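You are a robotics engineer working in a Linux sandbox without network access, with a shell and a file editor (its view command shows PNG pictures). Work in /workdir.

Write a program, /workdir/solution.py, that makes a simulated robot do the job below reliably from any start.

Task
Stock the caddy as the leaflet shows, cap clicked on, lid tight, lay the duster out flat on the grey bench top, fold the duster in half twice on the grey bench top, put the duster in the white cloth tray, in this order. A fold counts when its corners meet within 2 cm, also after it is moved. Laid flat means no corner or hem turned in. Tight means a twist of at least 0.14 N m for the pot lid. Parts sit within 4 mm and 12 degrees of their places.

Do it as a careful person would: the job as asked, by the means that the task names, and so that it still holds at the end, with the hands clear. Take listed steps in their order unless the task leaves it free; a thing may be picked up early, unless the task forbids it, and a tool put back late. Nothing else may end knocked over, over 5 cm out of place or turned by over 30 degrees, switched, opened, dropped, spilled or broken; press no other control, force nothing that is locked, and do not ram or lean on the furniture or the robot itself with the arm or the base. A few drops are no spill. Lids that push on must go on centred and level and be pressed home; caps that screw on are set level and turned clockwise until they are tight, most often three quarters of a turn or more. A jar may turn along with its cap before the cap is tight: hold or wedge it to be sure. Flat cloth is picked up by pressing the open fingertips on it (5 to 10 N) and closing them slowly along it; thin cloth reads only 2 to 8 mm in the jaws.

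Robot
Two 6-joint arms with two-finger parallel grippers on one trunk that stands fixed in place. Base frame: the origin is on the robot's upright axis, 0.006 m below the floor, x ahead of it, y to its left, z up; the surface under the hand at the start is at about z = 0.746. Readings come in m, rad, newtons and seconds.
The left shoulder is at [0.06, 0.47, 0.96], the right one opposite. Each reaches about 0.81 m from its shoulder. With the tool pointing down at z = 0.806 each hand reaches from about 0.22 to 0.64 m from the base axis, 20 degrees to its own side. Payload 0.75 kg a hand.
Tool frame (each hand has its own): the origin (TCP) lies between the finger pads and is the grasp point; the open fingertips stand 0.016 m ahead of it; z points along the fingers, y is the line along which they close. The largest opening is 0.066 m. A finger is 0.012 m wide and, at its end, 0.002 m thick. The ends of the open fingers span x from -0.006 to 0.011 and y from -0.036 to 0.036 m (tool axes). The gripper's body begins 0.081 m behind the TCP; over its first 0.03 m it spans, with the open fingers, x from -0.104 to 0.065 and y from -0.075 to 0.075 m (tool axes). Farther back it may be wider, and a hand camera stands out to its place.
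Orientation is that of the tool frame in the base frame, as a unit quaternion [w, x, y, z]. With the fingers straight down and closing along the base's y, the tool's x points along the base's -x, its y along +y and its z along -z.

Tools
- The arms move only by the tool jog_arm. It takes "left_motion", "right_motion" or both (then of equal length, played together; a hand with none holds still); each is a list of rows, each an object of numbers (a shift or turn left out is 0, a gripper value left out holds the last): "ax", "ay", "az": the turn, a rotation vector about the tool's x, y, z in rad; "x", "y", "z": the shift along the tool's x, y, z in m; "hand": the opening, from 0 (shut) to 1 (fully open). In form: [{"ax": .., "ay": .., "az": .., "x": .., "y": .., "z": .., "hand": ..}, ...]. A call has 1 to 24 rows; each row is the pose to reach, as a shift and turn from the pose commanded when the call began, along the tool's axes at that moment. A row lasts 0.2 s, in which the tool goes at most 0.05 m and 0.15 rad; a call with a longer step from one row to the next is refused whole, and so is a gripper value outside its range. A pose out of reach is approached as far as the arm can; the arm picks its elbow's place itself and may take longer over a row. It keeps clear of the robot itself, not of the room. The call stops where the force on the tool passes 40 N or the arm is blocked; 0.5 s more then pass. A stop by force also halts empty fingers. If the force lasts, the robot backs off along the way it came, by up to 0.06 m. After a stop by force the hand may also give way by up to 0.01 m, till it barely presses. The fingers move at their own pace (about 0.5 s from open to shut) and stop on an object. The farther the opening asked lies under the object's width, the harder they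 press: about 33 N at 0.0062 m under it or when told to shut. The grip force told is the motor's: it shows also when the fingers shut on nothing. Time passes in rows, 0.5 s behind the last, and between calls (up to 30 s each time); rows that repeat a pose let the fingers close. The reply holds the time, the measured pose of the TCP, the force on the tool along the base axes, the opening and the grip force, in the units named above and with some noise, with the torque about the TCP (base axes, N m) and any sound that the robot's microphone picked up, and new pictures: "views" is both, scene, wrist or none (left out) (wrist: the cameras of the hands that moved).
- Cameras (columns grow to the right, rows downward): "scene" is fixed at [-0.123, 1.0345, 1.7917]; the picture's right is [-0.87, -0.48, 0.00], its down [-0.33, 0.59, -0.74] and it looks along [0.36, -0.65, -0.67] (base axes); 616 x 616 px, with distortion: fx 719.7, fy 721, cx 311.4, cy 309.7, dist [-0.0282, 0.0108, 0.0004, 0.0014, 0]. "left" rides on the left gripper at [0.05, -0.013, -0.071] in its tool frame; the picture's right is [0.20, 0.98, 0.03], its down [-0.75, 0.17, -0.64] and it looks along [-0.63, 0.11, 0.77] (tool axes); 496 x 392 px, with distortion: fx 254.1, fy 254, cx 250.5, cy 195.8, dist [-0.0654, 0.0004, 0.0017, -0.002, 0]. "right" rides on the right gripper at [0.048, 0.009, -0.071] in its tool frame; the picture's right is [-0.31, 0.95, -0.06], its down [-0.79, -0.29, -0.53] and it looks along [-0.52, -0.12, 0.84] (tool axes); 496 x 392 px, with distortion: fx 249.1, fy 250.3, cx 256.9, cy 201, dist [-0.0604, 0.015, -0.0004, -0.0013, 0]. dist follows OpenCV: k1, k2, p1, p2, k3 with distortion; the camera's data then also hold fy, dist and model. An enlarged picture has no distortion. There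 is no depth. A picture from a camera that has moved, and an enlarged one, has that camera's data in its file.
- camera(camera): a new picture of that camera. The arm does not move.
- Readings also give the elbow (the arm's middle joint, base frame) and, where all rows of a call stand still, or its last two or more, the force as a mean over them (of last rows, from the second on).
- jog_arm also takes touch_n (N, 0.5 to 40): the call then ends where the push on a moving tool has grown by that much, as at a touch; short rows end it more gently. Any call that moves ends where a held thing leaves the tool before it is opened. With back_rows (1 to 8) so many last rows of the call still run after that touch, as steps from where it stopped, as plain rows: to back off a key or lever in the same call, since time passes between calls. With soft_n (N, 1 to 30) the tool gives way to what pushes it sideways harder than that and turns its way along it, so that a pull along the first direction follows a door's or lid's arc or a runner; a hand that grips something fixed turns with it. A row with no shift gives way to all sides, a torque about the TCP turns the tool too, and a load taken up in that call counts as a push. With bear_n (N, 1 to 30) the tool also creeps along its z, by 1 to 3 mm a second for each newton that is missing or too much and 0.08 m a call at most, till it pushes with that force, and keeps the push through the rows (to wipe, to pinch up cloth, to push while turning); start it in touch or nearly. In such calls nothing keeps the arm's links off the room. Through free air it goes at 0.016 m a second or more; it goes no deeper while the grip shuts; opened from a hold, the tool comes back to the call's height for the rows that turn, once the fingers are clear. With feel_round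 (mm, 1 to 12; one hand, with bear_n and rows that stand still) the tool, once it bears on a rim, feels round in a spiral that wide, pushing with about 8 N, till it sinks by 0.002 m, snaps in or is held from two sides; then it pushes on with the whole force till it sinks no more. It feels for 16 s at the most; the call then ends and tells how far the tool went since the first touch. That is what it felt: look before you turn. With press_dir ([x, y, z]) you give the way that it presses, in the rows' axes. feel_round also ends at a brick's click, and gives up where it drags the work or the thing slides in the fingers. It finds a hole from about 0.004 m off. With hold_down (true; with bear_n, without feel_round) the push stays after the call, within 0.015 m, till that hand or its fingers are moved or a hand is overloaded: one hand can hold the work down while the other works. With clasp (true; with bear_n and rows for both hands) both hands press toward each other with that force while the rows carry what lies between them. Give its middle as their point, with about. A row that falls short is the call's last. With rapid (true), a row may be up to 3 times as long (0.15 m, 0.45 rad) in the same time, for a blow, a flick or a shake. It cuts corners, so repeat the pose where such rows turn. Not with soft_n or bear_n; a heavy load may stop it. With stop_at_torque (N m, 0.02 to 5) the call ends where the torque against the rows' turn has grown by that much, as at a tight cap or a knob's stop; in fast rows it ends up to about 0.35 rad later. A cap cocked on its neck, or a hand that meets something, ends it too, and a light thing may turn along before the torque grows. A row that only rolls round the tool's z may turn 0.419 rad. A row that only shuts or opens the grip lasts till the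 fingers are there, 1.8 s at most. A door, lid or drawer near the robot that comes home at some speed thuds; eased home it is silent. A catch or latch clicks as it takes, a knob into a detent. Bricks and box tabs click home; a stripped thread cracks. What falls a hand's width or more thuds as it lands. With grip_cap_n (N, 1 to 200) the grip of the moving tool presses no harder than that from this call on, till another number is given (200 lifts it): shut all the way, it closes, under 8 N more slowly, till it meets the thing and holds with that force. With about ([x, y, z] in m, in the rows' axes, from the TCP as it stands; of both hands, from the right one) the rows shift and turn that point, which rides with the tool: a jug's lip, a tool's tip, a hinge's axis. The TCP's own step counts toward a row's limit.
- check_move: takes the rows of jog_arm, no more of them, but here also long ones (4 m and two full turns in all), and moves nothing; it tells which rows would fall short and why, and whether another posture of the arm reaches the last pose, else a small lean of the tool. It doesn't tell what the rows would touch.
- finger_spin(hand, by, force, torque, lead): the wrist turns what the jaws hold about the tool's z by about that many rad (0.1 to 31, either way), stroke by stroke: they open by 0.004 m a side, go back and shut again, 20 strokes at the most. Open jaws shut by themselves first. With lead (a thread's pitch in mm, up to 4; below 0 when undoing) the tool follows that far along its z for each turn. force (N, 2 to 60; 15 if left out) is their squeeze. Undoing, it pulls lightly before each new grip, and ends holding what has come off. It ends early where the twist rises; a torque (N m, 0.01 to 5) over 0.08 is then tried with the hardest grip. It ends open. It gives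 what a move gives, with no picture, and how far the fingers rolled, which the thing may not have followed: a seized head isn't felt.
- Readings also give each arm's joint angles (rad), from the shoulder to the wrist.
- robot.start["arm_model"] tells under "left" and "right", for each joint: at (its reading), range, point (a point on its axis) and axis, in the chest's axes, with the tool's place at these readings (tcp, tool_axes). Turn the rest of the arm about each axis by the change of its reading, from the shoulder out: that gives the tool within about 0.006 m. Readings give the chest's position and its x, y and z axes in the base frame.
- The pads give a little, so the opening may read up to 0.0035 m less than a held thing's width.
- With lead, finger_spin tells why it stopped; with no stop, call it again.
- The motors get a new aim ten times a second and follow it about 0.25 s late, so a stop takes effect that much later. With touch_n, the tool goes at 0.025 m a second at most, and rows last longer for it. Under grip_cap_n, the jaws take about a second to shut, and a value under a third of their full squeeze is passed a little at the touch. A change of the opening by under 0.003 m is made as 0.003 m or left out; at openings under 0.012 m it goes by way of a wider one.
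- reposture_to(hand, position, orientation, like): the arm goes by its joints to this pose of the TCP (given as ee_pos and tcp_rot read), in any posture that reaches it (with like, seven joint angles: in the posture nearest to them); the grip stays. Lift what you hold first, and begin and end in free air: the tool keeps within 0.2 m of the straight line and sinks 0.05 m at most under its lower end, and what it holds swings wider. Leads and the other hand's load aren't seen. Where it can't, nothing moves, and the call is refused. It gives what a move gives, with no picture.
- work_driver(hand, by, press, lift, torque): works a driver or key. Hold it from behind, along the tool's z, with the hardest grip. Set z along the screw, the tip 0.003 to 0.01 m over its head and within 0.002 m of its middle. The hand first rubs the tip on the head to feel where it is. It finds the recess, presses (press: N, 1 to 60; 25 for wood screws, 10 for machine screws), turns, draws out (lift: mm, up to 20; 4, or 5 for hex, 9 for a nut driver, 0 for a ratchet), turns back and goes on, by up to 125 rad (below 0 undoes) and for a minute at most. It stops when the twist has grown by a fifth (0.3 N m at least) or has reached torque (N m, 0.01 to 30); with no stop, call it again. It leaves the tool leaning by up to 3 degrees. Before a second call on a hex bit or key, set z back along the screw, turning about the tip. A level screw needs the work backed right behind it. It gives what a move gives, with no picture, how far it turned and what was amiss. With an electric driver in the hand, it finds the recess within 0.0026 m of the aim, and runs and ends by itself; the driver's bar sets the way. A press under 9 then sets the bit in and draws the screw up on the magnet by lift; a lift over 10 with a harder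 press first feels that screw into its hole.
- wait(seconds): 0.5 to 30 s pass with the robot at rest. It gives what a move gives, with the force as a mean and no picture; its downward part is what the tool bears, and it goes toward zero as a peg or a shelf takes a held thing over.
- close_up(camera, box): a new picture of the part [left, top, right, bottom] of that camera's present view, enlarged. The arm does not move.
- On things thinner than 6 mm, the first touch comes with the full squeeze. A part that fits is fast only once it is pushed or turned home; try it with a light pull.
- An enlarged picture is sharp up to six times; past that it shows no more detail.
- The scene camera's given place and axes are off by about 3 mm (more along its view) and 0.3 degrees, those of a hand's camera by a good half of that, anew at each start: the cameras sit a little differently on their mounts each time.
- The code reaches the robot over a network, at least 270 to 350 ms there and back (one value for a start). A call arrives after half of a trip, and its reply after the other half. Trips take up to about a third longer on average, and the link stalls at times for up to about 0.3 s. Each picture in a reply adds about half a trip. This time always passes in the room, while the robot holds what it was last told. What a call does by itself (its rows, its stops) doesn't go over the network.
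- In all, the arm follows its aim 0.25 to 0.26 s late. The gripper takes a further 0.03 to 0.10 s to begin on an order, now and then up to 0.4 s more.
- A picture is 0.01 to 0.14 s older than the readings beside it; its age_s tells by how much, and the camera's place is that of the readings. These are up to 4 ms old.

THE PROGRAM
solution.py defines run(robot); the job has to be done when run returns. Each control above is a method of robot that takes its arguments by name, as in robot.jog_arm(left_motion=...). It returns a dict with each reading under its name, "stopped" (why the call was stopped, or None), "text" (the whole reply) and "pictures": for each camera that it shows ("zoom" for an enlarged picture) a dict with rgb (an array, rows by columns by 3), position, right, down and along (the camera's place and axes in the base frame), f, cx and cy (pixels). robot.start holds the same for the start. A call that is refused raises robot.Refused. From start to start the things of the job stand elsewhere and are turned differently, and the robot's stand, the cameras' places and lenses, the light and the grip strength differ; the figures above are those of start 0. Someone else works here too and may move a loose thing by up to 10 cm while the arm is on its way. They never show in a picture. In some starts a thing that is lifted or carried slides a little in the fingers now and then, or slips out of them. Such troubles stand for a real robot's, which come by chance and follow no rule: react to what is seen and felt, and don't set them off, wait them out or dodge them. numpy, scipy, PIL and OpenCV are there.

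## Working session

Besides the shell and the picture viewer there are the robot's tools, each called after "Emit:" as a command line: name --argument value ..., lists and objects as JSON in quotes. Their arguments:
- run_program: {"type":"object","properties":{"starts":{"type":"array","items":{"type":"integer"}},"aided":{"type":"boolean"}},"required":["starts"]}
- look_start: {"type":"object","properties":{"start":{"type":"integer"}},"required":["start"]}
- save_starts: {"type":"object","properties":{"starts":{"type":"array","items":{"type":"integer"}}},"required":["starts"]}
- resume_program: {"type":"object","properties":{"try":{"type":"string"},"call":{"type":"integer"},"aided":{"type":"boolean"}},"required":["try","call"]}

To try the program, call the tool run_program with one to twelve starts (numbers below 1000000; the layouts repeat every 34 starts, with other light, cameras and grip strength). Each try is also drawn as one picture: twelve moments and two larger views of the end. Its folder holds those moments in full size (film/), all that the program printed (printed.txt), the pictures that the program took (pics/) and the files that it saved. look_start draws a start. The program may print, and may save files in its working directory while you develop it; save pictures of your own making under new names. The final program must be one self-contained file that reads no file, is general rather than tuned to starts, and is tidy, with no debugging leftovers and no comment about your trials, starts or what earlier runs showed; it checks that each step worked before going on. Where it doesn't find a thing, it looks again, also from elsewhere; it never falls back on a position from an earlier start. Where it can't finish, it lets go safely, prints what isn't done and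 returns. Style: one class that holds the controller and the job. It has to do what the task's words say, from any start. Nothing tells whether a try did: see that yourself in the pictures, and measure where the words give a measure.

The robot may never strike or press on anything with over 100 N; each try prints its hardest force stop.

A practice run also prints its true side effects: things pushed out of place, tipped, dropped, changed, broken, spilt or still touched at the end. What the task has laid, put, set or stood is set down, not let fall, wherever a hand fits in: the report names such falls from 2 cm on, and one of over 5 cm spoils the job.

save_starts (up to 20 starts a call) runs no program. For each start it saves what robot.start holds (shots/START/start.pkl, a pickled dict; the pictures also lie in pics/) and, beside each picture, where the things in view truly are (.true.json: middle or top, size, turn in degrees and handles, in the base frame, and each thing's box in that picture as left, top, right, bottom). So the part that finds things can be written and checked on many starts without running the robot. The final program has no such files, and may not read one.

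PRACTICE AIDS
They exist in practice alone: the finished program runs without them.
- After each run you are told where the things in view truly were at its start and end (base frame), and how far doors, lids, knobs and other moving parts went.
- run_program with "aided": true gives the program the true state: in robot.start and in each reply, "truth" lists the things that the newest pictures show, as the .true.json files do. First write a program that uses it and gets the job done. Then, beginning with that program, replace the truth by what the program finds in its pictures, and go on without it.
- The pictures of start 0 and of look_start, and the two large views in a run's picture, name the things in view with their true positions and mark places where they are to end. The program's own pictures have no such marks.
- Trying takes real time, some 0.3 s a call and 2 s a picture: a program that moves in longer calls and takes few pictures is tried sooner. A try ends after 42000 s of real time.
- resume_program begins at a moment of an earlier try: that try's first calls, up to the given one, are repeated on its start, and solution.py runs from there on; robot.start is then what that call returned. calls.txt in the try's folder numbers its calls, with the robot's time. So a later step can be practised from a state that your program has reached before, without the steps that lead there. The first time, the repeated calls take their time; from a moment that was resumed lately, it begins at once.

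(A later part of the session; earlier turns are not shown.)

```bash
cd /workdir && ls runs/*/state_*site.pkl | sed 's/runs\///; s/\/state.*//' | tr '\n' ' '; ls tmp/*.py | tr '\n' ' '; grep -l "choose_site" tmp/*.py dev/*.py
```

```text
029_start20 030_start17 031_start17 033_start17 034_start17 042_start17 085_start1 085_start11 085_start22 085_start23 085_start24 085_start27 085_start3 085_start4 085_start7 093_start10 093_start12 093_start13 093_start14 093_start2 093_start28 093_start30 093_start32 093_start33 093_start5 093_start6 095_start35 095_start37 095_start38 095_start42 095_start45 095_start49 095_start51 095_start52 095_start53 095_start54 096_start34 096_start36 096_start39 096_start40 096_start44 096_start47 096_start48 096_start55 096_start56 096_start57 096_start58 tmp/a.py tmp/b.py tmp/b1.py tmp/b2.py tmp/b3.py tmp/b4.py tmp/b5.py tmp/c.py tmp/c0.py tmp/cad.py tmp/chain.py tmp/chain2.py tmp/chain3.py tmp/cl.py tmp/col.py tmp/cz.py tmp/d.py tmp/drift.py tmp/e.py tmp/e1.py tmp/e2.py tmp/e3.py tmp/e4.py tmp/f.py tmp/f1.py tmp/f2.py tmp/f3.py tmp/g1.py tmp/gap.py tmp/h1.py tmp/hb.py tmp/hb2.py tmp/hb3.py tmp/jj.py tmp/k.py tmp/k1.py tmp/k2.py tmp/k3.py tmp/k4.py tmp/k5.py tmp/k6.py tmp/kin.py tmp/lag.py tmp/lay.py tmp/lay2.py tmp/lay3.py tmp/lg.py tmp/mont.py tmp/p1.py tmp/p2.py tmp/plot.py tmp/pnp.py tmp/pnp2.py tmp/prof.py tmp/r1.py tmp/r11.py tmp/r2.py tmp/r9.py tmp/s0.py tmp/sb.py tmp/seq.py tmp/show.py tmp/t.py tmp/t1.py tmp/t2.py tmp/t3.py tmp/t4.py tmp/t5.py tmp/tab.py tmp/tr.py tmp/v1.py tmp/w1.py tmp/w2.py tmp/w3.py tmp/w4.py tmp/w5.py tmp/w6.py tmp/w7.py tmp/w8.py tmp/w9.py tmp/x1.py tmp/x2.py tmp/x3.py tmp/x4.py tmp/x5.py tmp/x5b.py tmp/x6.py tmp/x7.py tmp/x8.py tmp/x9.py tmp/y1.py tmp/y2.py tmp/y3.py tmp/y4.py tmp/y5.py tmp/y6.py tmp/y7.py tmp/y8.py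 tmp/y9.py tmp/z.py tmp/z1.py tmp/z2.py tmp/z3.py tmp/e2.py
tmp/e3.py
dev/lib.py
```

```bash
cd /workdir && export PYTHONPATH=$PYTHONPATH:. && cat tmp/e3.py | head -40; cat > tmp/lay4.py <<'EOF'
from dev.util import *
def draw(j,tag,extra=()):
    S=330;im=np.full((190,400,3),255,np.uint8);P=lambda p:np.c_[200-np.asarray(p)[:,1]*S,190-(np.asarray(p)[:,0]-.17)*S].astype(np.int32)
    cv2.polylines(im,[P(carry(j.bench,box_corners((*BENCH_SIZE,0))[:4]))],True,(150,150,150))
    for n,c in (('caddy',(255,0,0)),('tray',(0,0,0)),('rest',(0,100,160))):
        if n in j.place: cv2.polylines(im,[P(carry(j.place[n],box_corners(BOXES[n])[:4]))],True,c)
    if getattr(j,'caddy_home',None) is not None: cv2.polylines(im,[P(carry(j.caddy_home,box_corners(CADDY_SIZE)[:4]))],True,(255,200,200))
    if 'leaflet' in j.place: cv2.polylines(im,[P(carry(j.place['leaflet'],[[-.21,0,0],[.21,0,0],[.21,.146,0],[-.21,.146,0]]))],True,(0,160,0))
    cv2.polylines(im,[P(carry(j.site,box_corners(DUSTER_SIZE)[:4]))],True,(0,200,255),2)
    for e in extra: cv2.polylines(im,[P(e)],True,(0,0,255))
    cv2.putText(im,tag,(3,12),0,.45,(0,0,255));im[-1]=0;im[:,-1]=0
    return im
def sheet(ims,cols=4):
    while len(ims)%cols: ims.append(ims[0]*0)
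    cv2.imwrite('tmp/o.png',np.vstack([np.hstack(ims[i:i+cols]) for i in range(0,len(ims),cols)]))
RUNS=sorted({f.split('/')[1] for f in glob.glob('runs/0[89]*/state_*site.pkl')},key=lambda r:(int(r.split('start')[1])%34,r))
if __name__=='__main__':
    last={int(r.split('start')[1])%34:r for r in RUNS}
    sheet([draw(state(r,'site'),f'{k} {r}') for k,r in last.items()])
EOF
python tmp/lay4.py
```

```text
from dev.ed import *
H='10_head.py';C='30_control.py';P='35_plan.py';L='70_cloth.py';J='90_job.py'
sub(L,"""        self.slide(hand, shifted(tool, shift), 0.01, touching=True)
""","""        self.slide(hand, shifted(tool, shift + 0.025 * unit(shift)), 0.01, touching=True)
""")
sub(L,"""self.move_caddy(shifted(self.place["caddy"], shift))
        self.slide""","""self.move_caddy(self.towed(name, shift))
        self.slide""")
sub(L,"self.move_caddy(shifted(here, shift))","self.move_caddy(self.towed(name, shift))")
sub(L,"    def towing(self, name, shift):",'''    def towed(self, name, shift):
        """Where the caddy comes to stand when it is towed by the can or the pot's lid; it swings in behind them."""
        hitch, caddy = self.seat(name)[:3, 3], self.place["caddy"]
        swerve = wrap(bearing(shift) - bearing(hitch - caddy[:3, 3])) * (1 - np.exp(-length(shift) / 0.14))
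        return shifted(hinge(about_z(swerve), hitch) @ caddy, shift)

    def towing(self, name, shift):''')
put(L,'clear_site','''
    def tows(self):
        """The tows that keep the caddy on the bench and clear of the other things: (part to hold, shift)."""
        for name, way in itertools.product(TOW_AT, np.arange(-5, 6) * 0.15):
            for far in np.arange(0.04, 0.33, 0.03):
                shift = far * np.sign(HOLES[SEATS[name][0]][0]) * heading(bearing(self.place["caddy"][:, 0]) + way)
                edge = even_ring(self.caddy_corners(self.towed(name, shift))[:4], 0.02)
                if self.bench_margin(edge).min() < 0.03 or any(distance_to(thing, self.place[thing], edge).min() < 0.03
                                                               for thing in {"leaflet", "tray", "rest"} & set(self.place)):
                    break
                yield name, shift

    def choose_site(self, tows):
        """Choose where the duster is to lie flat; gives the tow that makes room for it there, or None."""
        shapes = DUSTER_SIZE, DUSTER_SIZE[[1, 0, 2]], 0.4 * DUSTER_SIZE
        ring = np.vstack([even_ring(box_corners(size)[:4], 0.0447) + 0.02 * (size[0] > size[1]) * EX for size in shapes])
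        sites = np.array([pose(about_z(yaw), spot) for yaw in np.arange(-3, 4) * 0.1
                          for spot in level_grid(np.array([0.44, -0.02, self.level]), 0.15, 0.015).reshape(-1, 3)
                          if abs(spot[0] - 0.44) < 0.07])
        rims = ring @ sites[:, :3, :3].transpose(0, 2, 1) + sites[:, None, :3, 3]

        def room(name, frame, enough):
            gaps = distance_to(name, frame, rims.reshape(-1, 3) + 0.003 * UP).reshape(len(sites), -1)
            return -np.maximum(enough - gaps.min(1), 0) ** 2
```

View /workdir/tmp/o.png

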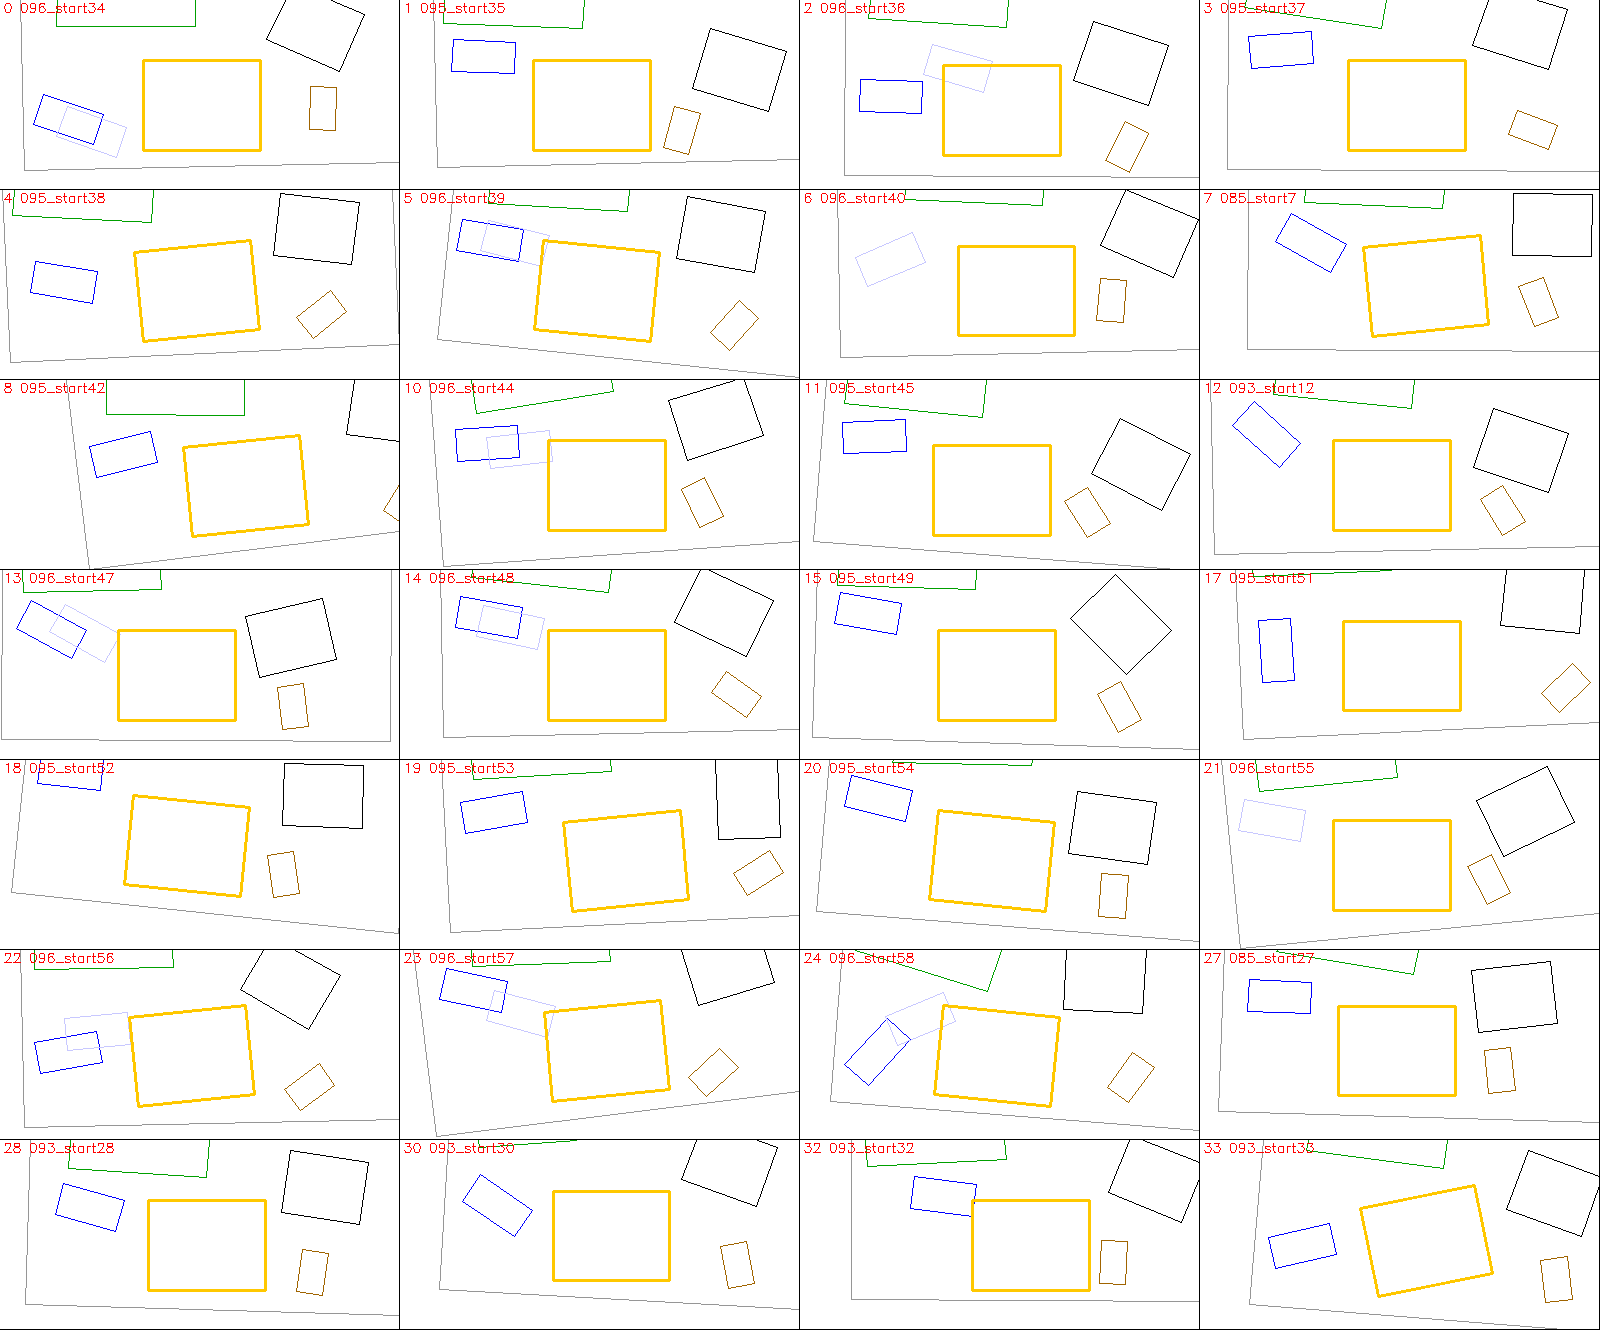

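```bash
cd /workdir && export PYTHONPATH=$PYTHONPATH:. && python - <<'EOF'
s=open('tmp/r2.py').read()
s=s.replace("def experiment(j):","""def steep(j,H,least):
    out={}
    for h,t in H.items():
        R=turn(unit(np.cross(t[:3,2],-UP))*max(0,least-np.arcsin(-t[2,2])))@t[:3,:3]
        q=j.posture(h,pose(R,t[:3,3]-R@TIPS));over=wrap(q[5]-2.9)
        if 0<over<1.2: R=R@about_z(-SENSE[h]*over)
        out[h]=pose(R,t[:3,3])
    return out
def experiment(j):""")
a=s.index("    j.sweep([holds(corners,a,s1,t1) for a in A[1:7]]")
s=s[:a]+"""    def arc(a,**k): return steep(j,holds(corners,a,s1,t1,**k),np.interp(a,np.linspace(0,np.pi,5),v['least']))
    j.sweep([arc(a) for a in A[1:7]],.014);j.snap('up',frame[:3,3],(.3,.38,.1))
    end=frame@pose(np.eye(3),np.abs(carry(inverse(frame),box)[:,0]).mean()*EX)
    found=j.track(end,1,DUSTER_SIZE[1],.04);move=(end if found is None else found)@inverse(end)
    j.note('moved',six_of(inverse(end)@move@end)*1000)
    corners={h:move@corners[h] for h in HANDS}
    j.sweep([arc(a) for a in A[7:10]],.014);j.snap('over',frame[:3,3],(.3,.38,.1))
    for h in HANDS: j.peek(h)
    j.sweep([arc(a) for a in A[10:]],.012);j.snap('down',frame[:3,3],(.3,.38,.1))
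    E=arc(np.pi);upper={h:-SENSE[h]*E[h][:3,1] for h in HANDS};out={h:-SENSE[h]*frame[:3,1] for h in HANDS}
    for h in HANDS: j.peek(h,(j.tips(h)-E[h])[:3,3]*1000,j.q[h])
    j.stroke(E,np.array([0,.014,.024,.024]),0.,upper)
    for h in HANDS: j.peek(h)
    j.sweep([j.raised(j.raised(E,0,upper,.012),k,out,o) for o,k in v['away']],.012,touching=False)
    j.snap('released',frame[:3,3],(.3,.38,.1))
    j.place['duster']=frame@pose(np.eye(3),.068*EX)
    j.see_duster()
"""
open('tmp/r2.py','w').write(s)
EOF
cat > tmp/t5.py <<'EOF'
from dev.util import *
exec(open('tmp/r2.py').read())
j=state('096_start57','472_seen')
frame=pose(about_z(.13),[.42,-.027,j.level]);corners={h:frame@pose(np.eye(3),[-.136,-.177*SENSE[h],0]) for h in HANDS}
for s,least in ((.15,[0,0,.3,.8,1.1]),(.15,[0,1.1,.9,1.2,1.5]),(0,[0,1.1,.9,1.2,1.5])):
  for a in np.linspace(0,np.pi,9):
    H=steep(j,holds(corners,a,s,.85),np.interp(a,np.linspace(0,np.pi,5),least));Q=j.postures(H)
    print(s,round(a,2),[(Q[h].round(2).tolist(),round(j.clearance(h,Q[h],0.,('duster','bench')),3)) for h in HANDS])
EOF
python tmp/t5.py | sed 's/np.float64//g'; python - <<'EOF'
import pickle
s=pickle.load(open('/workdir/shots/59/start.pkl','rb'))
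print([j['range'] for j in s['arm_model']['left']['joints']] if 'joints' in s['arm_model']['left'] else s['arm_model']['left'])
EOF
```

```text
0.15 0.0 [([0.83, 0.55, 2.3, 2.47, 0.51, -1.27], (0.029)), ([0.44, 0.54, 2.32, 1.74, 0.61, -1.15], (0.008))]
0.15 0.39 [([0.64, 0.52, 2.18, 1.64, 0.71, -0.36], (0.062)), ([0.36, 0.55, 2.09, 1.16, 0.89, -0.38], (0.034))]
0.15 0.79 [([0.48, 0.58, 2.08, 1.55, 1.05, -0.06], (0.097)), ([0.26, 0.66, 1.88, 1.13, 1.25, -0.04], (0.051))]
0.15 1.18 [([0.39, 0.65, 2.05, 1.72, 1.26, 0.15], (0.117)), ([0.19, 0.75, 1.79, 1.31, 1.44, 0.26], (0.043))]
0.15 1.57 [([0.39, 0.56, 2.1, 1.93, 1.11, 0.5], (0.137)), ([0.18, 0.67, 1.84, 1.47, 1.27, 0.65], (0.037))]
0.15 1.96 [([0.46, 0.47, 2.06, 1.97, 0.69, 1.03], (0.13)), ([0.25, 0.57, 1.85, 1.47, 0.9, 1.2], (0.066))]
0.15 2.36 [([0.5, 0.54, 1.87, 1.46, 0.43, 1.94], (0.107)), ([0.33, 0.62, 1.69, 1.17, 0.68, 1.91], (0.083))]
0.15 2.75 [([0.47, 0.68, 1.63, 0.92, 0.55, 2.72], (0.079)), ([0.35, 0.78, 1.42, 0.84, 0.78, 2.51], (0.055))]
0.15 3.14 [([0.45, 0.88, 1.3, 0.6, 0.88, 2.9], (0.058)), ([0.37, 1.01, 1.03, 0.56, 1.08, 2.9], (0.035))]
0.15 0.0 [([0.83, 0.55, 2.3, 2.47, 0.51, -1.27], (0.029)), ([0.44, 0.54, 2.32, 1.74, 0.61, -1.15], (0.008))]
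0.15 0.39 [([0.64, 0.52, 2.18, 1.64, 0.71, -0.36], (0.062)), ([0.36, 0.55, 2.09, 1.16, 0.89, -0.38], (0.034))]
0.15 0.79 [([0.71, 0.41, 1.95, 0.71, 0.72, 0.91], (0.092)), ([0.49, 0.42, 1.93, 0.65, 0.87, 0.5], (0.092))]
0.15 1.18 [([0.61, 0.38, 1.91, 0.81, 0.77, 1.19], (0.112)), ([0.41, 0.42, 1.82, 0.73, 0.97, 0.84], (0.126))]
0.15 1.57 [([0.55, 0.36, 1.92, 0.98, 0.67, 1.54], (0.14)), ([0.35, 0.44, 1.79, 0.88, 0.91, 1.26], (0.131))]
0.15 1.96 [([0.58, 0.43, 1.78, 0.57, 0.6, 2.48], (0.148)), ([0.41, 0.49, 1.67, 0.67, 0.77, 2.03], (0.143))]
0.15 2.36 [([0.58, 0.59, 1.56, 0.29, 0.72, 2.9], (0.123)), ([0.45, 0.64, 1.46, 0.42, 0.81, 2.67], (0.121))]
0.15 2.75 [([0.56, 0.78, 1.29, 0.18, 0.94, 2.9], (0.103)), ([0.48, 0.84, 1.17, 0.25, 0.99, 2.9], (0.097))]
0.15 3.14 [([0.58, 0.97, 1.03, 0.08, 1.15, 2.9], (0.099)), ([0.51, 1.02, 0.92, 0.11, 1.16, 2.9], (0.08))]
0 0.0 [([0.77, 0.56, 2.26, 2.15, 0.54, -1.13], (0.04)), ([0.42, 0.57, 2.24, 1.5, 0.66, -1.06], (0.008))]
0 0.39 [([0.6, 0.57, 2.12, 1.53, 0.83, -0.4], (0.071)), ([0.34, 0.61, 2.01, 1.09, 1.01, -0.43], (0.027))]
0 0.79 [([0.7, 0.43, 1.91, 0.69, 0.78, 0.8], (0.094)), ([0.49, 0.44, 1.89, 0.63, 0.92, 0.4], (0.094))]
0 1.18 [([0.61, 0.39, 1.89, 0.8, 0.81, 1.11], (0.117)), ([0.41, 0.44, 1.79, 0.71, 1.01, 0.78], (0.126))]
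0 1.57 [([0.55, 0.36, 1.92, 0.98, 0.67, 1.54], (0.14)), ([0.35, 0.44, 1.79, 0.88, 0.91, 1.26], (0.131))]
0 1.96 [([0.59, 0.43, 1.79, 0.55, 0.57, 2.59], (0.146)), ([0.42, 0.48, 1.69, 0.67, 0.74, 2.11], (0.142))]
0 2.36 [([0.59, 0.58, 1.57, 0.24, 0.7, 2.9], (0.125)), ([0.46, 0.63, 1.49, 0.4, 0.76, 2.82], (0.124))]
0 2.75 [([0.57, 0.77, 1.31, 0.15, 0.91, 2.9], (0.105)), ([0.48, 0.83, 1.2, 0.23, 0.95, 2.9], (0.098))]
0 3.14 [([0.58, 0.96, 1.04, 0.08, 1.13, 2.89], (0.1)), ([0.51, 1.01, 0.94, 0.11, 1.14, 2.9], (0.08))]
{'at': [1.05226, 0.24086, 0.0, 1.26048, 0.00105, 1.65684, 1.0479], 'range': [[-3.05433, 3.05433], [-1.81514, 1.22173], [0.0, 0.0], [0.03491, 3.10669], [-3.05433, 3.05433], [-1.8326, 2.19911], [-3.05433, 3.05433]], 'point': [[0.06, 0.47, -0.0481], [0.06, 0.47, 0.0], [0.06, 0.47, 0.0], [0.1241, 0.3576, 0.2771], [0.223, 0.1843, 0.291], [0.2724, 0.0977, 0.298], [0.2715, 0.0991, 0.1933]], 'axis': [[0.0, 0.0, -1.0], [0.8686, 0.4955, 0.0], [0.0, 0.0, 0.0], [0.8686, 0.4955, 0.0], [-0.4943, 0.8665, -0.0695], [0.8686, 0.4955, -0.001], [0.0091, -0.0138, 0.9999]], 'slides': [False, False, False, False, False, False, False], 'tcp': [0.2707, 0.1004, 0.0983], 'tool_axes': [[-1.0, 0.0036, 0.0083], [0.0038, 0.9999, 0.0138], [-0.0083, 0.0138, -0.9999]]}
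```

```bash
cd /workdir && export PYTHONPATH=$PYTHONPATH:. && cat > tmp/queue.txt <<'EOF'
s0=.1,s1=.15,t1=.85,least=[0,.7,.45,.8,1.0],away=[(.02,.01),(.04,.06)]
s0=.1,s1=.15,t1=.85,least=[0,1.1,.9,1.2,1.45],away=[(.022,.004),(.026,.06)]
EOF
python build.py tmp/r2.py
```

```text
unused: {'work'} set()
```

Emit:
resume_program --try "096_start57" --call 472 --aided true

```text
start 57: the program ran to its end; ended at 928 s after 21 calls; force stops 0; side effects: polishing cloth is still touched; picture: runs/098_start57/film.png
truly, at the start (base frame, m): care caddy middle [0.552, 0.241, 0.747], turned -105.0 degrees; spray can middle [0.53, 0.072, 0.783], turned 171.0 degrees; grease pot middle [0.322, 0.303, 0.758], turned -160.0 degrees; oil bottle middle [0.297, 0.017, 0.782], turned -89.0 degrees; wire brush middle [0.43, -0.414, 0.745], turned 42.0 degrees; brass rod middle [0.385, -0.414, 0.748], turned 42.0 degrees; polishing stone middle [0.332, -0.41, 0.738], turned 6.0 degrees; can cap middle [0.396, 0.013, 0.746], turned -72.0 degrees; pot lid middle [0.512, 0.389, 0.738], turned -11.0 degrees; duster middle [0.537, -0.112, 0.75], its own corners [[0.459, -0.037, 0.733], [0.445, -0.153, 0.736], [0.617, -0.122, 0.733], [0.621, -0.012, 0.739]], 27% lying open; grey bench top top [0.601, -0.057, 0.732], turned -84.0 degrees; white cloth tray top [0.704, -0.385, 0.736], turned -73.0 degrees; tool rest middle [0.373, -0.343, 0.738], turned -138.0 degrees
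truly, at the end (base frame, m): care caddy middle [0.623, 0.381, 0.747], turned -102.0 degrees; spray can middle [0.655, 0.441, 0.79], turned -161.0 degrees; grease pot middle [0.627, 0.321, 0.765], turned 104.0 degrees; oil bottle middle [0.642, 0.382, 0.789], turned 28.0 degrees; wire brush middle [0.605, 0.45, 0.795], turned 167.0 degrees; brass rod middle [0.594, 0.393, 0.794], turned 125.0 degrees; polishing stone middle [0.579, 0.332, 0.789], turned -12.0 degrees; can cap middle [0.655, 0.441, 0.833], turned -31.0 degrees; pot lid middle [0.627, 0.321, 0.789], turned 48.0 degrees; duster middle [0.393, -0.028, 0.734], its own corners [[0.26, 0.137, 0.762], [0.255, -0.196, 0.738], [0.527, -0.209, 0.733], [0.527, 0.148, 0.733]], 98% lying open; grey bench top top [0.601, -0.057, 0.732], turned -84.0 degrees; white cloth tray top [0.704, -0.385, 0.736], turned -73.0 degrees; tool rest middle [0.375, -0.342, 0.738], turned -137.0 degrees; cloth tray middle [0.704, -0.385, 0.745], turned -73.0 degrees
Traceback (most recent call last):
  File "solution.py", line 3012, in run
    try: experiment(job)
         ~~~~~~~~~~^^^^^
  File "solution.py", line 3058, in experiment
    j.check_hold(HANDS)
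    ~~~~~~~~~~~~^^^^^^^
  File "solution.py", line 2214, in check_hold
    raise RuntimeError("the duster slipped out of the fingers")
RuntimeError: the duster slipped out of the fingers
```

Emit:
resume_program --try "096_start57" --call 472 --aided true

```text
start 57: the program ran to its end; ended at 928 s after 21 calls; force stops 0; side effects: polishing cloth is still touched; picture: runs/099_start57/film.png
truly, at the start (base frame, m): care caddy middle [0.552, 0.241, 0.747], turned -105.0 degrees; spray can middle [0.53, 0.072, 0.783], turned 171.0 degrees; grease pot middle [0.322, 0.303, 0.758], turned -160.0 degrees; oil bottle middle [0.297, 0.017, 0.782], turned -89.0 degrees; wire brush middle [0.43, -0.414, 0.745], turned 42.0 degrees; brass rod middle [0.385, -0.414, 0.748], turned 42.0 degrees; polishing stone middle [0.332, -0.41, 0.738], turned 6.0 degrees; can cap middle [0.396, 0.013, 0.746], turned -72.0 degrees; pot lid middle [0.512, 0.389, 0.738], turned -11.0 degrees; duster middle [0.537, -0.112, 0.75], its own corners [[0.459, -0.037, 0.733], [0.445, -0.153, 0.736], [0.617, -0.122, 0.733], [0.621, -0.012, 0.739]], 27% lying open; grey bench top top [0.601, -0.057, 0.732], turned -84.0 degrees; white cloth tray top [0.704, -0.385, 0.736], turned -73.0 degrees; tool rest middle [0.373, -0.343, 0.738], turned -138.0 degrees
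truly, at the end (base frame, m): care caddy middle [0.623, 0.381, 0.747], turned -102.0 degrees; spray can middle [0.655, 0.441, 0.79], turned -161.0 degrees; grease pot middle [0.627, 0.321, 0.765], turned 104.0 degrees; oil bottle middle [0.642, 0.382, 0.789], turned 28.0 degrees; wire brush middle [0.605, 0.45, 0.795], turned 167.0 degrees; brass rod middle [0.594, 0.393, 0.794], turned 125.0 degrees; polishing stone middle [0.579, 0.332, 0.789], turned -12.0 degrees; can cap middle [0.655, 0.441, 0.833], turned -31.0 degrees; pot lid middle [0.627, 0.321, 0.789], turned 48.0 degrees; duster middle [0.412, -0.023, 0.734], its own corners [[0.266, 0.13, 0.757], [0.289, -0.203, 0.739], [0.561, -0.193, 0.733], [0.53, 0.163, 0.733]], 98% lying open; grey bench top top [0.601, -0.057, 0.732], turned -84.0 degrees; white cloth tray top [0.704, -0.385, 0.736], turned -73.0 degrees; tool rest middle [0.375, -0.342, 0.738], turned -137.0 degrees; cloth tray middle [0.704, -0.385, 0.745], turned -73.0 degrees
Traceback (most recent call last):
  File "solution.py", line 3012, in run
    try: experiment(job)
         ~~~~~~~~~~^^^^^
  File "solution.py", line 3058, in experiment
    j.check_hold(HANDS)
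    ~~~~~~~~~~~~^^^^^^^
  File "solution.py", line 2214, in check_hold
    raise RuntimeError("the duster slipped out of the fingers")
RuntimeError: the duster slipped out of the fingers
```

```bash
cd /workdir && cat runs/098*/notes.txt runs/099*/notes.txt | cut -c1-230
```

```text
STATE (np.float64(0.002871211209544239), -1799083658.0568879, '/workdir/runs/096_start57/state_472_seen.pkl')
VARIANT s0=.1,s1=.15,t1=.85,least=[0,.7,.45,.8,1.0],away=[(.02,.01),(.04,.06)]
[475 896.9] cloth area 1.006 sides [356. 272. 359. 276.] dent 6 | (0.99, 8) [[263, 132, 1], [308, -215, 6], [575, -189, 1], [535, 165, 1]] 
[477 900.4] aim left [-0.66 -1.08] 1.0
[478 900.4] aim right [0.11 1.35] 0.9998
[486 918.9]    SNAP left [[291, 134, 1], [338, -210, 4], [574, -190, 1], [530, 164, 1]] 0.0497 246 [-2.5  1.6  1.2] in [-0.    0.23  0.13]
[487 918.9]    SNAP right [[291, 134, 1], [338, -210, 4], [574, -190, 1], [530, 164, 1]] 0.0504 247 [-2.2 -1.4  2.4] in [1.14 0.4  0.87]
[489 923.6]    SNAP left [[256, 135, 22], [256, -194, 6], [530, -208, 1], [528, 149, 1]] 0.0497 243 [ 2.9 -2.3 -3.3] slid
[490 923.6]    SNAP right [[256, 135, 22], [256, -194, 6], [530, -208, 1], [528, 149, 1]] 0.05 243 [ 1.8  2.3 -3.2] slid
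[492 927.3] overhang left 0.023 0.0018 [[261, 136, 30], [258, -197, 6], [530, -208, 1], [528, 149, 1]] [285.52 115.72 741.62]
[493 927.3] overhang right 0.0514 0.0 [[261, 136, 30], [258, -197, 6], [530, -208, 1], [528, 149, 1]] [ 320.61 -196.88  738.22]
[493 927.3] Traceback (most recent call last):
  File "solution.py", line 3012, in run
    try: experiment(job)
         ~~~~~~~~~~^^^^^
  File "solution.py", line 3058, in experiment
    j.check_hold(HANDS)
    ~~~~~~~~~~~~^^^^^^^
  File "solution.py", line 2214, in check_hold
    raise RuntimeError("the duster slipped out of the fingers")
RuntimeError: the duster slipped out of the fingers

STATE (np.float64(0.002871211209544239), -1799083658.0568879, '/workdir/runs/096_start57/state_472_seen.pkl')
VARIANT s0=.1,s1=.15,t1=.85,least=[0,1.1,.9,1.2,1.45],away=[(.022,.004),(.026,.06)]
[475 896.4] cloth area 1.006 sides [356. 272. 359. 276.] dent 6 | (0.99, 8) [[263, 132, 1], [308, -215, 6], [575, -189, 1], [535, 165, 1]] 
[477 900.1] aim left [-0.67 -1.04] 1.0
[478 900.1] aim right [0.16 1.36] 0.9999
[486 918.7]    SNAP left [[291, 135, 1], [341, -209, 4], [575, -186, 1], [528, 166, 1]] 0.05 246 [-1.7  2.   2.8] in [-0.55 -0.21  0.61]
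[487 918.7]    SNAP right [[291, 135, 1], [341, -209, 4], [575, -186, 1], [528, 166, 1]] 0.05 246 [-1.5 -1.1  2.2] in [ 1.   0.2 -0.2]
[489 923.4]    SNAP left [[262, 126, 22], [288, -197, 7], [564, -192, 1], [531, 164, 1]] 0.05 242 [ 2.4 -1.1 -3.8] slid
[490 923.4]    SNAP right [[262, 126, 22], [288, -197, 7], [564, -192, 1], [531, 164, 1]] 0.05 241 [ 2.8  1.5 -3.6] slid
[492 927.0] overhang left 0.0116 0.0018 [[267, 129, 25], [292, -204, 7], [564, -192, 1], [531, 164, 1]] [284.89 117.13 740.45]
[493 927.0] overhang right 0.0319 0.0 [[267, 129, 25], [292, -204, 7], [564, -192, 1], [531, 164, 1]] [ 321.24 -196.08  737.66]
[493 927.0] Traceback (most recent call last):
  File "solution.py", line 3012, in run
    try: experiment(job)
         ~~~~~~~~~~^^^^^
  File "solution.py", line 3058, in experiment
    j.check_hold(HANDS)
    ~~~~~~~~~~~~^^^^^^^
  File "solution.py", line 2214, in check_hold
    raise RuntimeError("the duster slipped out of the fingers")
RuntimeError: the duster slipped out of the fingers
```

```bash
cd /workdir && export PYTHONPATH=$PYTHONPATH:. && python tmp/show.py 4 400 098_start57:486,487,489,490 099_start57:486,487,489,490
```

```text
(no output)
```

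View /workdir/tmp/o.png

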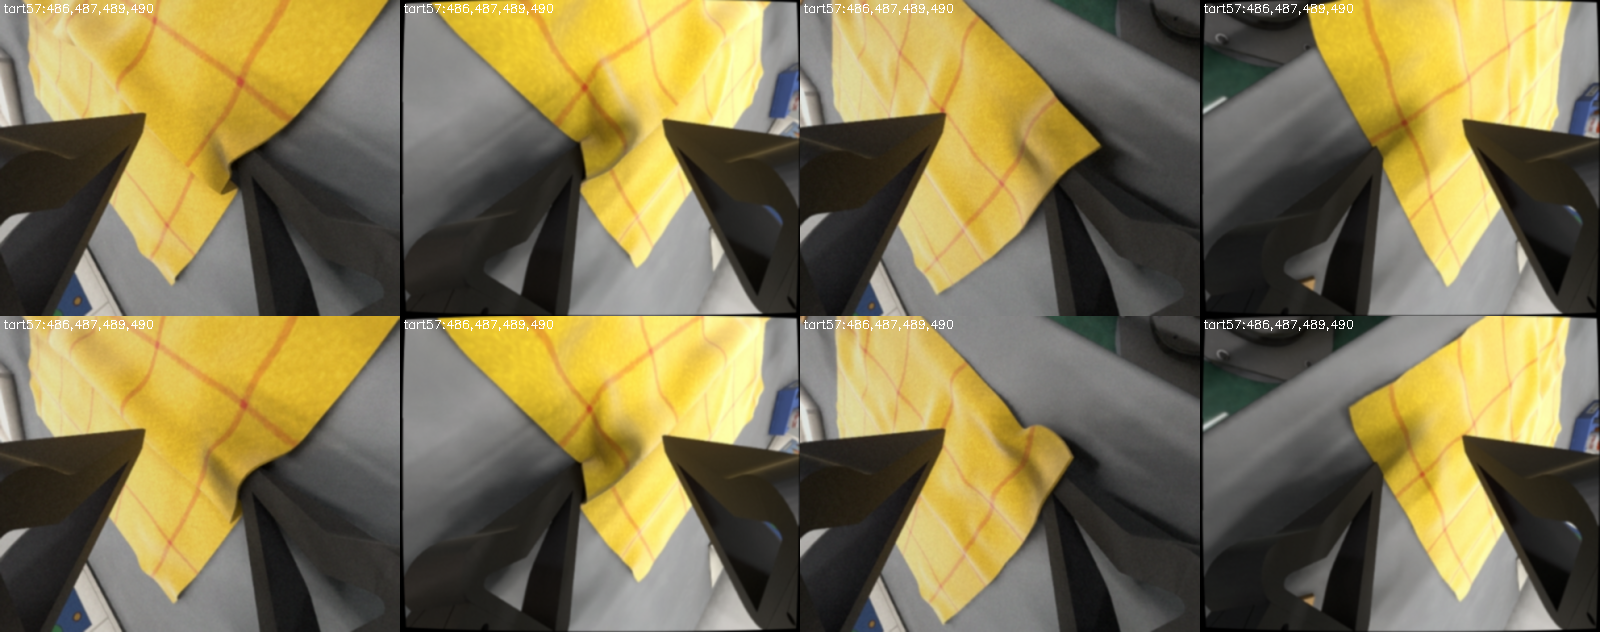

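```bash
cd /workdir && export PYTHONPATH=$PYTHONPATH:. && python - <<'EOF'
s=open('tmp/r2.py').read()
s=s[:s.index("def experiment(j):")]+'''
def grip(j,at=.14,gap=.03,s0=-.3,s1=0.,t0=.7,t1=.8,W=.05,deep=.004,h=-.001,force=4.5,back=.008):
    rim=j.see_duster();frame=j.frame_of(rim,j.site[:3,0]);box=rim_box(rim);along=frame[:3,0]
    corners={k:pose(frame[:3,:3],box[(box@frame[:3,:3]@[1,SENSE[k],0]).argmin()]) for k in HANDS}
    st=j.pair_up({k:j.stances(k,carry(corners[k],[at,SENSE[k]*.014,0]),along) for k in HANDS})[1]
    aimed=j.take_aim(st,rim);corners={k:aimed[k]@inverse(st[k])@corners[k] for k in HANDS};st=aimed
    outward=dict.fromkeys(HANDS,-along)
    j.touch_down(j.raised(st,0,outward,OPENING/2),OPENING)
    j.stroke(st,np.r_[OPENING,OPENING,np.linspace(OPENING,gap,6),gap],force,outward)
    j.sweep([j.raised(st,.06,outward,gap/2)],.015,touching=False)
    ahead=at-gap/2-back-.02
    j.hover_over(holds(corners,0,s0,t0,ahead,.045,.03,W),W)
    j.sweep([holds(corners,0,s0,t0,ahead,.035,.004,W)],.012,touching=False)
    j.sweep([holds(corners,0,s0,t0,ahead,.03,0,W),holds(corners,0,s0,t0,ahead,-deep,0,W)],.007)
    for k in HANDS: j.peek(k,'in')
    j.sweep([holds(corners,0,s0,t0,ahead*.8,-deep,h,W),holds(corners,0,s0,t0,0,0,h,W)],.008)
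    for k in HANDS: j.peek(k,'slid')
    ws=np.r_[np.linspace(W,0,8),0]
    j.press([holds(corners,0,s0+(s1-s0)*ramp(w,W,.012),t0+(t1-t0)*(1-w/W),0,0,h,w) for w in ws],ws,0.)
    own=np.array(j.own())/1000+j.level*UP
    for k,o in zip(HANDS,own): j.note('GRIP',k,j.width(k),'corner',(carry(inverse(corners[k]),o)*[1,SENSE[k],1]*1000).round(),'in tool',(carry(inverse(j.tips(k)),o)*1000).round())
    return frame,box,corners
def experiment(j):
    for v in next_variant()['trials']:
        j.note('TRIAL',v);frame,box,corners=grip(j,**v);s1,t1=v.get('s1',0),v.get('t1',.8)
        j.sweep([holds(corners,.25,s1,t1)],.012);j.sweep([holds(corners,0,s1,t1,0,0,.002)],.012)
        ws=np.array([0,.014,.02,.02]);j.press([holds(corners,0,s1,t1,0,0,.002,w) for w in ws],ws,0.)
        j.sweep([holds(corners,0,s1,t1,0,o,.006+.5*o,.02) for o in (.03,.07)],.012,touching=False)
'''
open('tmp/r3.py','w').write(s)
EOF
cat > tmp/queue.txt <<'EOF'
trials=[dict(at=.14),dict(at=.11,back=.012),dict(at=.09,back=.014)]
trials=[dict(at=.1,back=.013,s0=-.5),dict(at=.1,back=.013,s0=0),dict(at=.1,back=.013,s0=-.3,t0=.58,W=.066)]
EOF
python build.py tmp/r3.py
```

```text
unused: {'work'} set()
```

Emit:
resume_program --try "096_start57" --call 472 --aided true

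```text
start 57: the program ran to its end; ended at 1024 s after 71 calls; force stops 0; side effects: none; picture: runs/100_start57/film.png
truly, at the start (base frame, m): care caddy middle [0.552, 0.241, 0.747], turned -105.0 degrees; spray can middle [0.53, 0.072, 0.783], turned 171.0 degrees; grease pot middle [0.322, 0.303, 0.758], turned -160.0 degrees; oil bottle middle [0.297, 0.017, 0.782], turned -89.0 degrees; wire brush middle [0.43, -0.414, 0.745], turned 42.0 degrees; brass rod middle [0.385, -0.414, 0.748], turned 42.0 degrees; polishing stone middle [0.332, -0.41, 0.738], turned 6.0 degrees; can cap middle [0.396, 0.013, 0.746], turned -72.0 degrees; pot lid middle [0.512, 0.389, 0.738], turned -11.0 degrees; duster middle [0.537, -0.112, 0.75], its own corners [[0.459, -0.037, 0.733], [0.445, -0.153, 0.736], [0.617, -0.122, 0.733], [0.621, -0.012, 0.739]], 27% lying open; grey bench top top [0.601, -0.057, 0.732], turned -84.0 degrees; white cloth tray top [0.704, -0.385, 0.736], turned -73.0 degrees; tool rest middle [0.373, -0.343, 0.738], turned -138.0 degrees
truly, at the end (base frame, m): care caddy middle [0.623, 0.381, 0.747], turned -102.0 degrees; spray can middle [0.655, 0.441, 0.79], turned -161.0 degrees; grease pot middle [0.627, 0.321, 0.765], turned 104.0 degrees; oil bottle middle [0.642, 0.382, 0.789], turned 28.0 degrees; wire brush middle [0.605, 0.45, 0.795], turned 167.0 degrees; brass rod middle [0.594, 0.393, 0.794], turned 125.0 degrees; polishing stone middle [0.579, 0.332, 0.789], turned -12.0 degrees; can cap middle [0.655, 0.441, 0.833], turned -31.0 degrees; pot lid middle [0.627, 0.321, 0.789], turned 48.0 degrees; duster middle [0.406, -0.029, 0.734], its own corners [[0.255, 0.133, 0.733], [0.288, -0.217, 0.738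], [0.557, -0.196, 0.733], [0.523, 0.159, 0.733]], 99% lying open; grey bench top top [0.601, -0.057, 0.732], turned -84.0 degrees; white cloth tray top [0.704, -0.385, 0.736], turned -73.0 degrees; tool rest middle [0.375, -0.342, 0.738], turned -137.0 degrees; cloth tray middle [0.704, -0.385, 0.745], turned -73.0 degrees
```

Emit:
resume_program --try "096_start57" --call 472 --aided true

```text
start 57: the program ran to its end; ended at 1022 s after 70 calls; force stops 0; side effects: none; picture: runs/101_start57/film.png
truly, at the start (base frame, m): care caddy middle [0.552, 0.241, 0.747], turned -105.0 degrees; spray can middle [0.53, 0.072, 0.783], turned 171.0 degrees; grease pot middle [0.322, 0.303, 0.758], turned -160.0 degrees; oil bottle middle [0.297, 0.017, 0.782], turned -89.0 degrees; wire brush middle [0.43, -0.414, 0.745], turned 42.0 degrees; brass rod middle [0.385, -0.414, 0.748], turned 42.0 degrees; polishing stone middle [0.332, -0.41, 0.738], turned 6.0 degrees; can cap middle [0.396, 0.013, 0.746], turned -72.0 degrees; pot lid middle [0.512, 0.389, 0.738], turned -11.0 degrees; duster middle [0.537, -0.112, 0.75], its own corners [[0.459, -0.037, 0.733], [0.445, -0.153, 0.736], [0.617, -0.122, 0.733], [0.621, -0.012, 0.739]], 27% lying open; grey bench top top [0.601, -0.057, 0.732], turned -84.0 degrees; white cloth tray top [0.704, -0.385, 0.736], turned -73.0 degrees; tool rest middle [0.373, -0.343, 0.738], turned -138.0 degrees
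truly, at the end (base frame, m): care caddy middle [0.623, 0.381, 0.747], turned -102.0 degrees; spray can middle [0.655, 0.441, 0.79], turned -161.0 degrees; grease pot middle [0.627, 0.321, 0.765], turned 104.0 degrees; oil bottle middle [0.642, 0.382, 0.789], turned 28.0 degrees; wire brush middle [0.605, 0.45, 0.795], turned 167.0 degrees; brass rod middle [0.594, 0.393, 0.794], turned 125.0 degrees; polishing stone middle [0.579, 0.332, 0.789], turned -12.0 degrees; can cap middle [0.655, 0.441, 0.833], turned -31.0 degrees; pot lid middle [0.627, 0.321, 0.789], turned 48.0 degrees; duster middle [0.407, -0.033, 0.734], its own corners [[0.25, 0.12, 0.733], [0.302, -0.228, 0.736], [0.568, -0.19, 0.733], [0.511, 0.161, 0.733]], 97% lying open; grey bench top top [0.601, -0.057, 0.732], turned -84.0 degrees; white cloth tray top [0.704, -0.385, 0.736], turned -73.0 degrees; tool rest middle [0.375, -0.342, 0.738], turned -137.0 degrees; cloth tray middle [0.704, -0.385, 0.745], turned -73.0 degrees
```

```bash
cd /workdir && cat runs/100*/notes.txt runs/101*/notes.txt | grep -v "SNAP right\|aim " | cut -c1-170
```

```text
STATE (np.float64(0.002871211209544239), -1799083658.0568879, '/workdir/runs/096_start57/state_472_seen.pkl')
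VARIANT trials=[dict(at=.14),dict(at=.11,back=.012),dict(at=.09,back=.014)]
[472 893.7] TRIAL {'at': 0.14}
[475 897.0] cloth area 1.005 sides [356. 272. 359. 276.] dent 6 | (0.99, 8) [[263, 132, 1], [308, -215, 6], [575, -189, 1], [535, 165, 1]] 
[487 922.1]    SNAP left [[291, 135, 1], [334, -210, 4], [574, -190, 1], [530, 164, 1]] 0.0497 244 [-2.4  1.6  2. ] in
[490 927.0]    SNAP left [[269, 130, 1], [302, -207, 10], [574, -190, 1], [533, 164, 1]] 0.0497 252 [ 2.2 -1.5 -3.8] slid
[492 930.7] GRIP left 0.0018 corner [ 2.  9. 19.] in tool [ 18.   0. -17.]
[492 930.7] GRIP right 0.0018 corner [ 1.  8. 17.] in tool [ 21.  -1. -15.]
[496 938.3] TRIAL {'at': 0.11, 'back': 0.012}
[499 943.3] cloth area 1.019 sides [357. 277. 359. 277.] dent 6 | (0.99, 7) [[264, 136, 1], [303, -215, 3], [575, -190, 1], [533, 164, 1]] 
[511 968.0]    SNAP left [[296, 138, 1], [328, -208, 3], [572, -190, 1], [526, 164, 1]] 0.05 246 [-2.3  3.4  2.9] in
[514 971.9]    SNAP left [[261, 128, 7], [293, -202, 12], [566, -192, 1], [529, 163, 1]] 0.0497 254 [ 3.8 -0.6 -2.5] slid
[516 975.5] GRIP left 0.0018 corner [ 2. 10. 19.] in tool [ 17.  -1. -15.]
[516 975.5] GRIP right 0.0021 corner [8. 5. 1.] in tool [ 15. -16.  -6.]
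[520 983.5] TRIAL {'at': 0.09, 'back': 0.014}
[523 988.4] cloth area 1.017 sides [355. 279. 360. 276.] dent 7 | (0.98, 12) [[263, 135, 1], [299, -215, 5], [566, -193, 1], [530, 162, 1]] 
[534 1009.2]    SNAP left [[269, 129, 1], [301, -213, 1], [560, -195, 1], [522, 160, 1]] 0.0504 242 [-2.3  2.6  1.2] in
[537 1012.5]    SNAP left [[255, 125, 5], [290, -211, 10], [560, -195, 1], [523, 160, 1]] 0.0504 251 [ 2.7 -1.8 -3.8] slid
[539 1016.2] GRIP left 0.0018 corner [-3.  8. 11.] in tool [ 23.   3. -11.]
[539 1016.2] GRIP right 0.0018 corner [ 2.  4. 18.] in tool [ 20.  -2. -20.]
STATE (np.float64(0.002871211209544239), -1799083658.0568879, '/workdir/runs/096_start57/state_472_seen.pkl')
VARIANT trials=[dict(at=.1,back=.013,s0=-.5),dict(at=.1,back=.013,s0=0),dict(at=.1,back=.013,s0=-.3,t0=.58,W=.066)]
[472 893.7] TRIAL {'at': 0.1, 'back': 0.013, 's0': -0.5}
[475 896.9] cloth area 1.006 sides [356. 272. 359. 276.] dent 6 | (0.99, 8) [[263, 132, 1], [308, -215, 6], [575, -189, 1], [535, 165, 1]] 
[486 919.9]    SNAP left [[277, 130, 1], [321, -211, 4], [573, -189, 1], [523, 164, 1]] 0.0493 248 [-2.3  1.6  1.5] in
[489 923.6]    SNAP left [[259, 121, 1], [302, -212, 8], [573, -188, 1], [514, 164, 1]] 0.0493 257 [ 4.1 -0.9 -1.9] slid
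[491 927.3] GRIP left 0.0014 corner [-5. 13.  1.] in tool [24.  7. -2.]
[491 927.3] GRIP right 0.0018 corner [ 1.  9. 24.] in tool [ 19.   5. -19.]
[495 934.9] TRIAL {'at': 0.1, 'back': 0.013, 's0': 0}
[498 939.8] cloth area 1.0 sides [353. 278. 360. 267.] dent 7 | (0.98, 12) [[259, 124, 1], [306, -221, 8], [575, -188, 1], [519, 165, 1]] 
[509 961.8]    SNAP left [[275, 125, 2], [321, -216, 3], [572, -189, 1], [510, 161, 1]] 0.0497 240 [-1.3  2.3  1.9] in
[512 965.5]    SNAP left [[256, 114, 4], [302, -215, 15], [572, -189, 1], [513, 163, 1]] 0.0497 250 [ 2.  -1.5 -2.6] slid
[514 969.2] GRIP left 0.0018 corner [-7. 14.  5.] in tool [25.  2. -4.]
[514 969.2] GRIP right 0.0018 corner [ 7.  7. 21.] in tool [ 14.   1. -21.]
[518 976.8] TRIAL {'at': 0.1, 'back': 0.013, 's0': -0.3, 't0': 0.58, 'W': 0.066}
[521 981.7] cloth area 1.003 sides [356. 277. 360. 268.] dent 6 | (0.98, 12) [[255, 120, 1], [307, -228, 5], [574, -189, 1], [516, 163, 1]] 
[533 1007.0]    SNAP left [[275, 123, 2], [326, -221, 3], [570, -190, 1], [509, 161, 1]] 0.0655 237 [-2.1  1.8  1.4] in
[536 1010.7]    SNAP left [[251, 113, 4], [300, -222, 9], [571, -190, 1], [510, 161, 1]] 0.0655 245 [ 2.4 -1.6 -2.9] slid
[538 1014.4] GRIP left 0.0018 corner [1. 5. 9.] in tool [ 20.  10. -11.]
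[538 1014.4] GRIP right 0.0018 corner [ 4.  7. 22.] in tool [ 15.   1. -20.]
```

```bash
cd /workdir && export PYTHONPATH=$PYTHONPATH:. && python tmp/show.py 4 400 100_start57:487,488,490,491,511,512,514,515,534,535,537,538 101_start57:486,487,489,490,533,534,536,537
```

```text
(no output)
```

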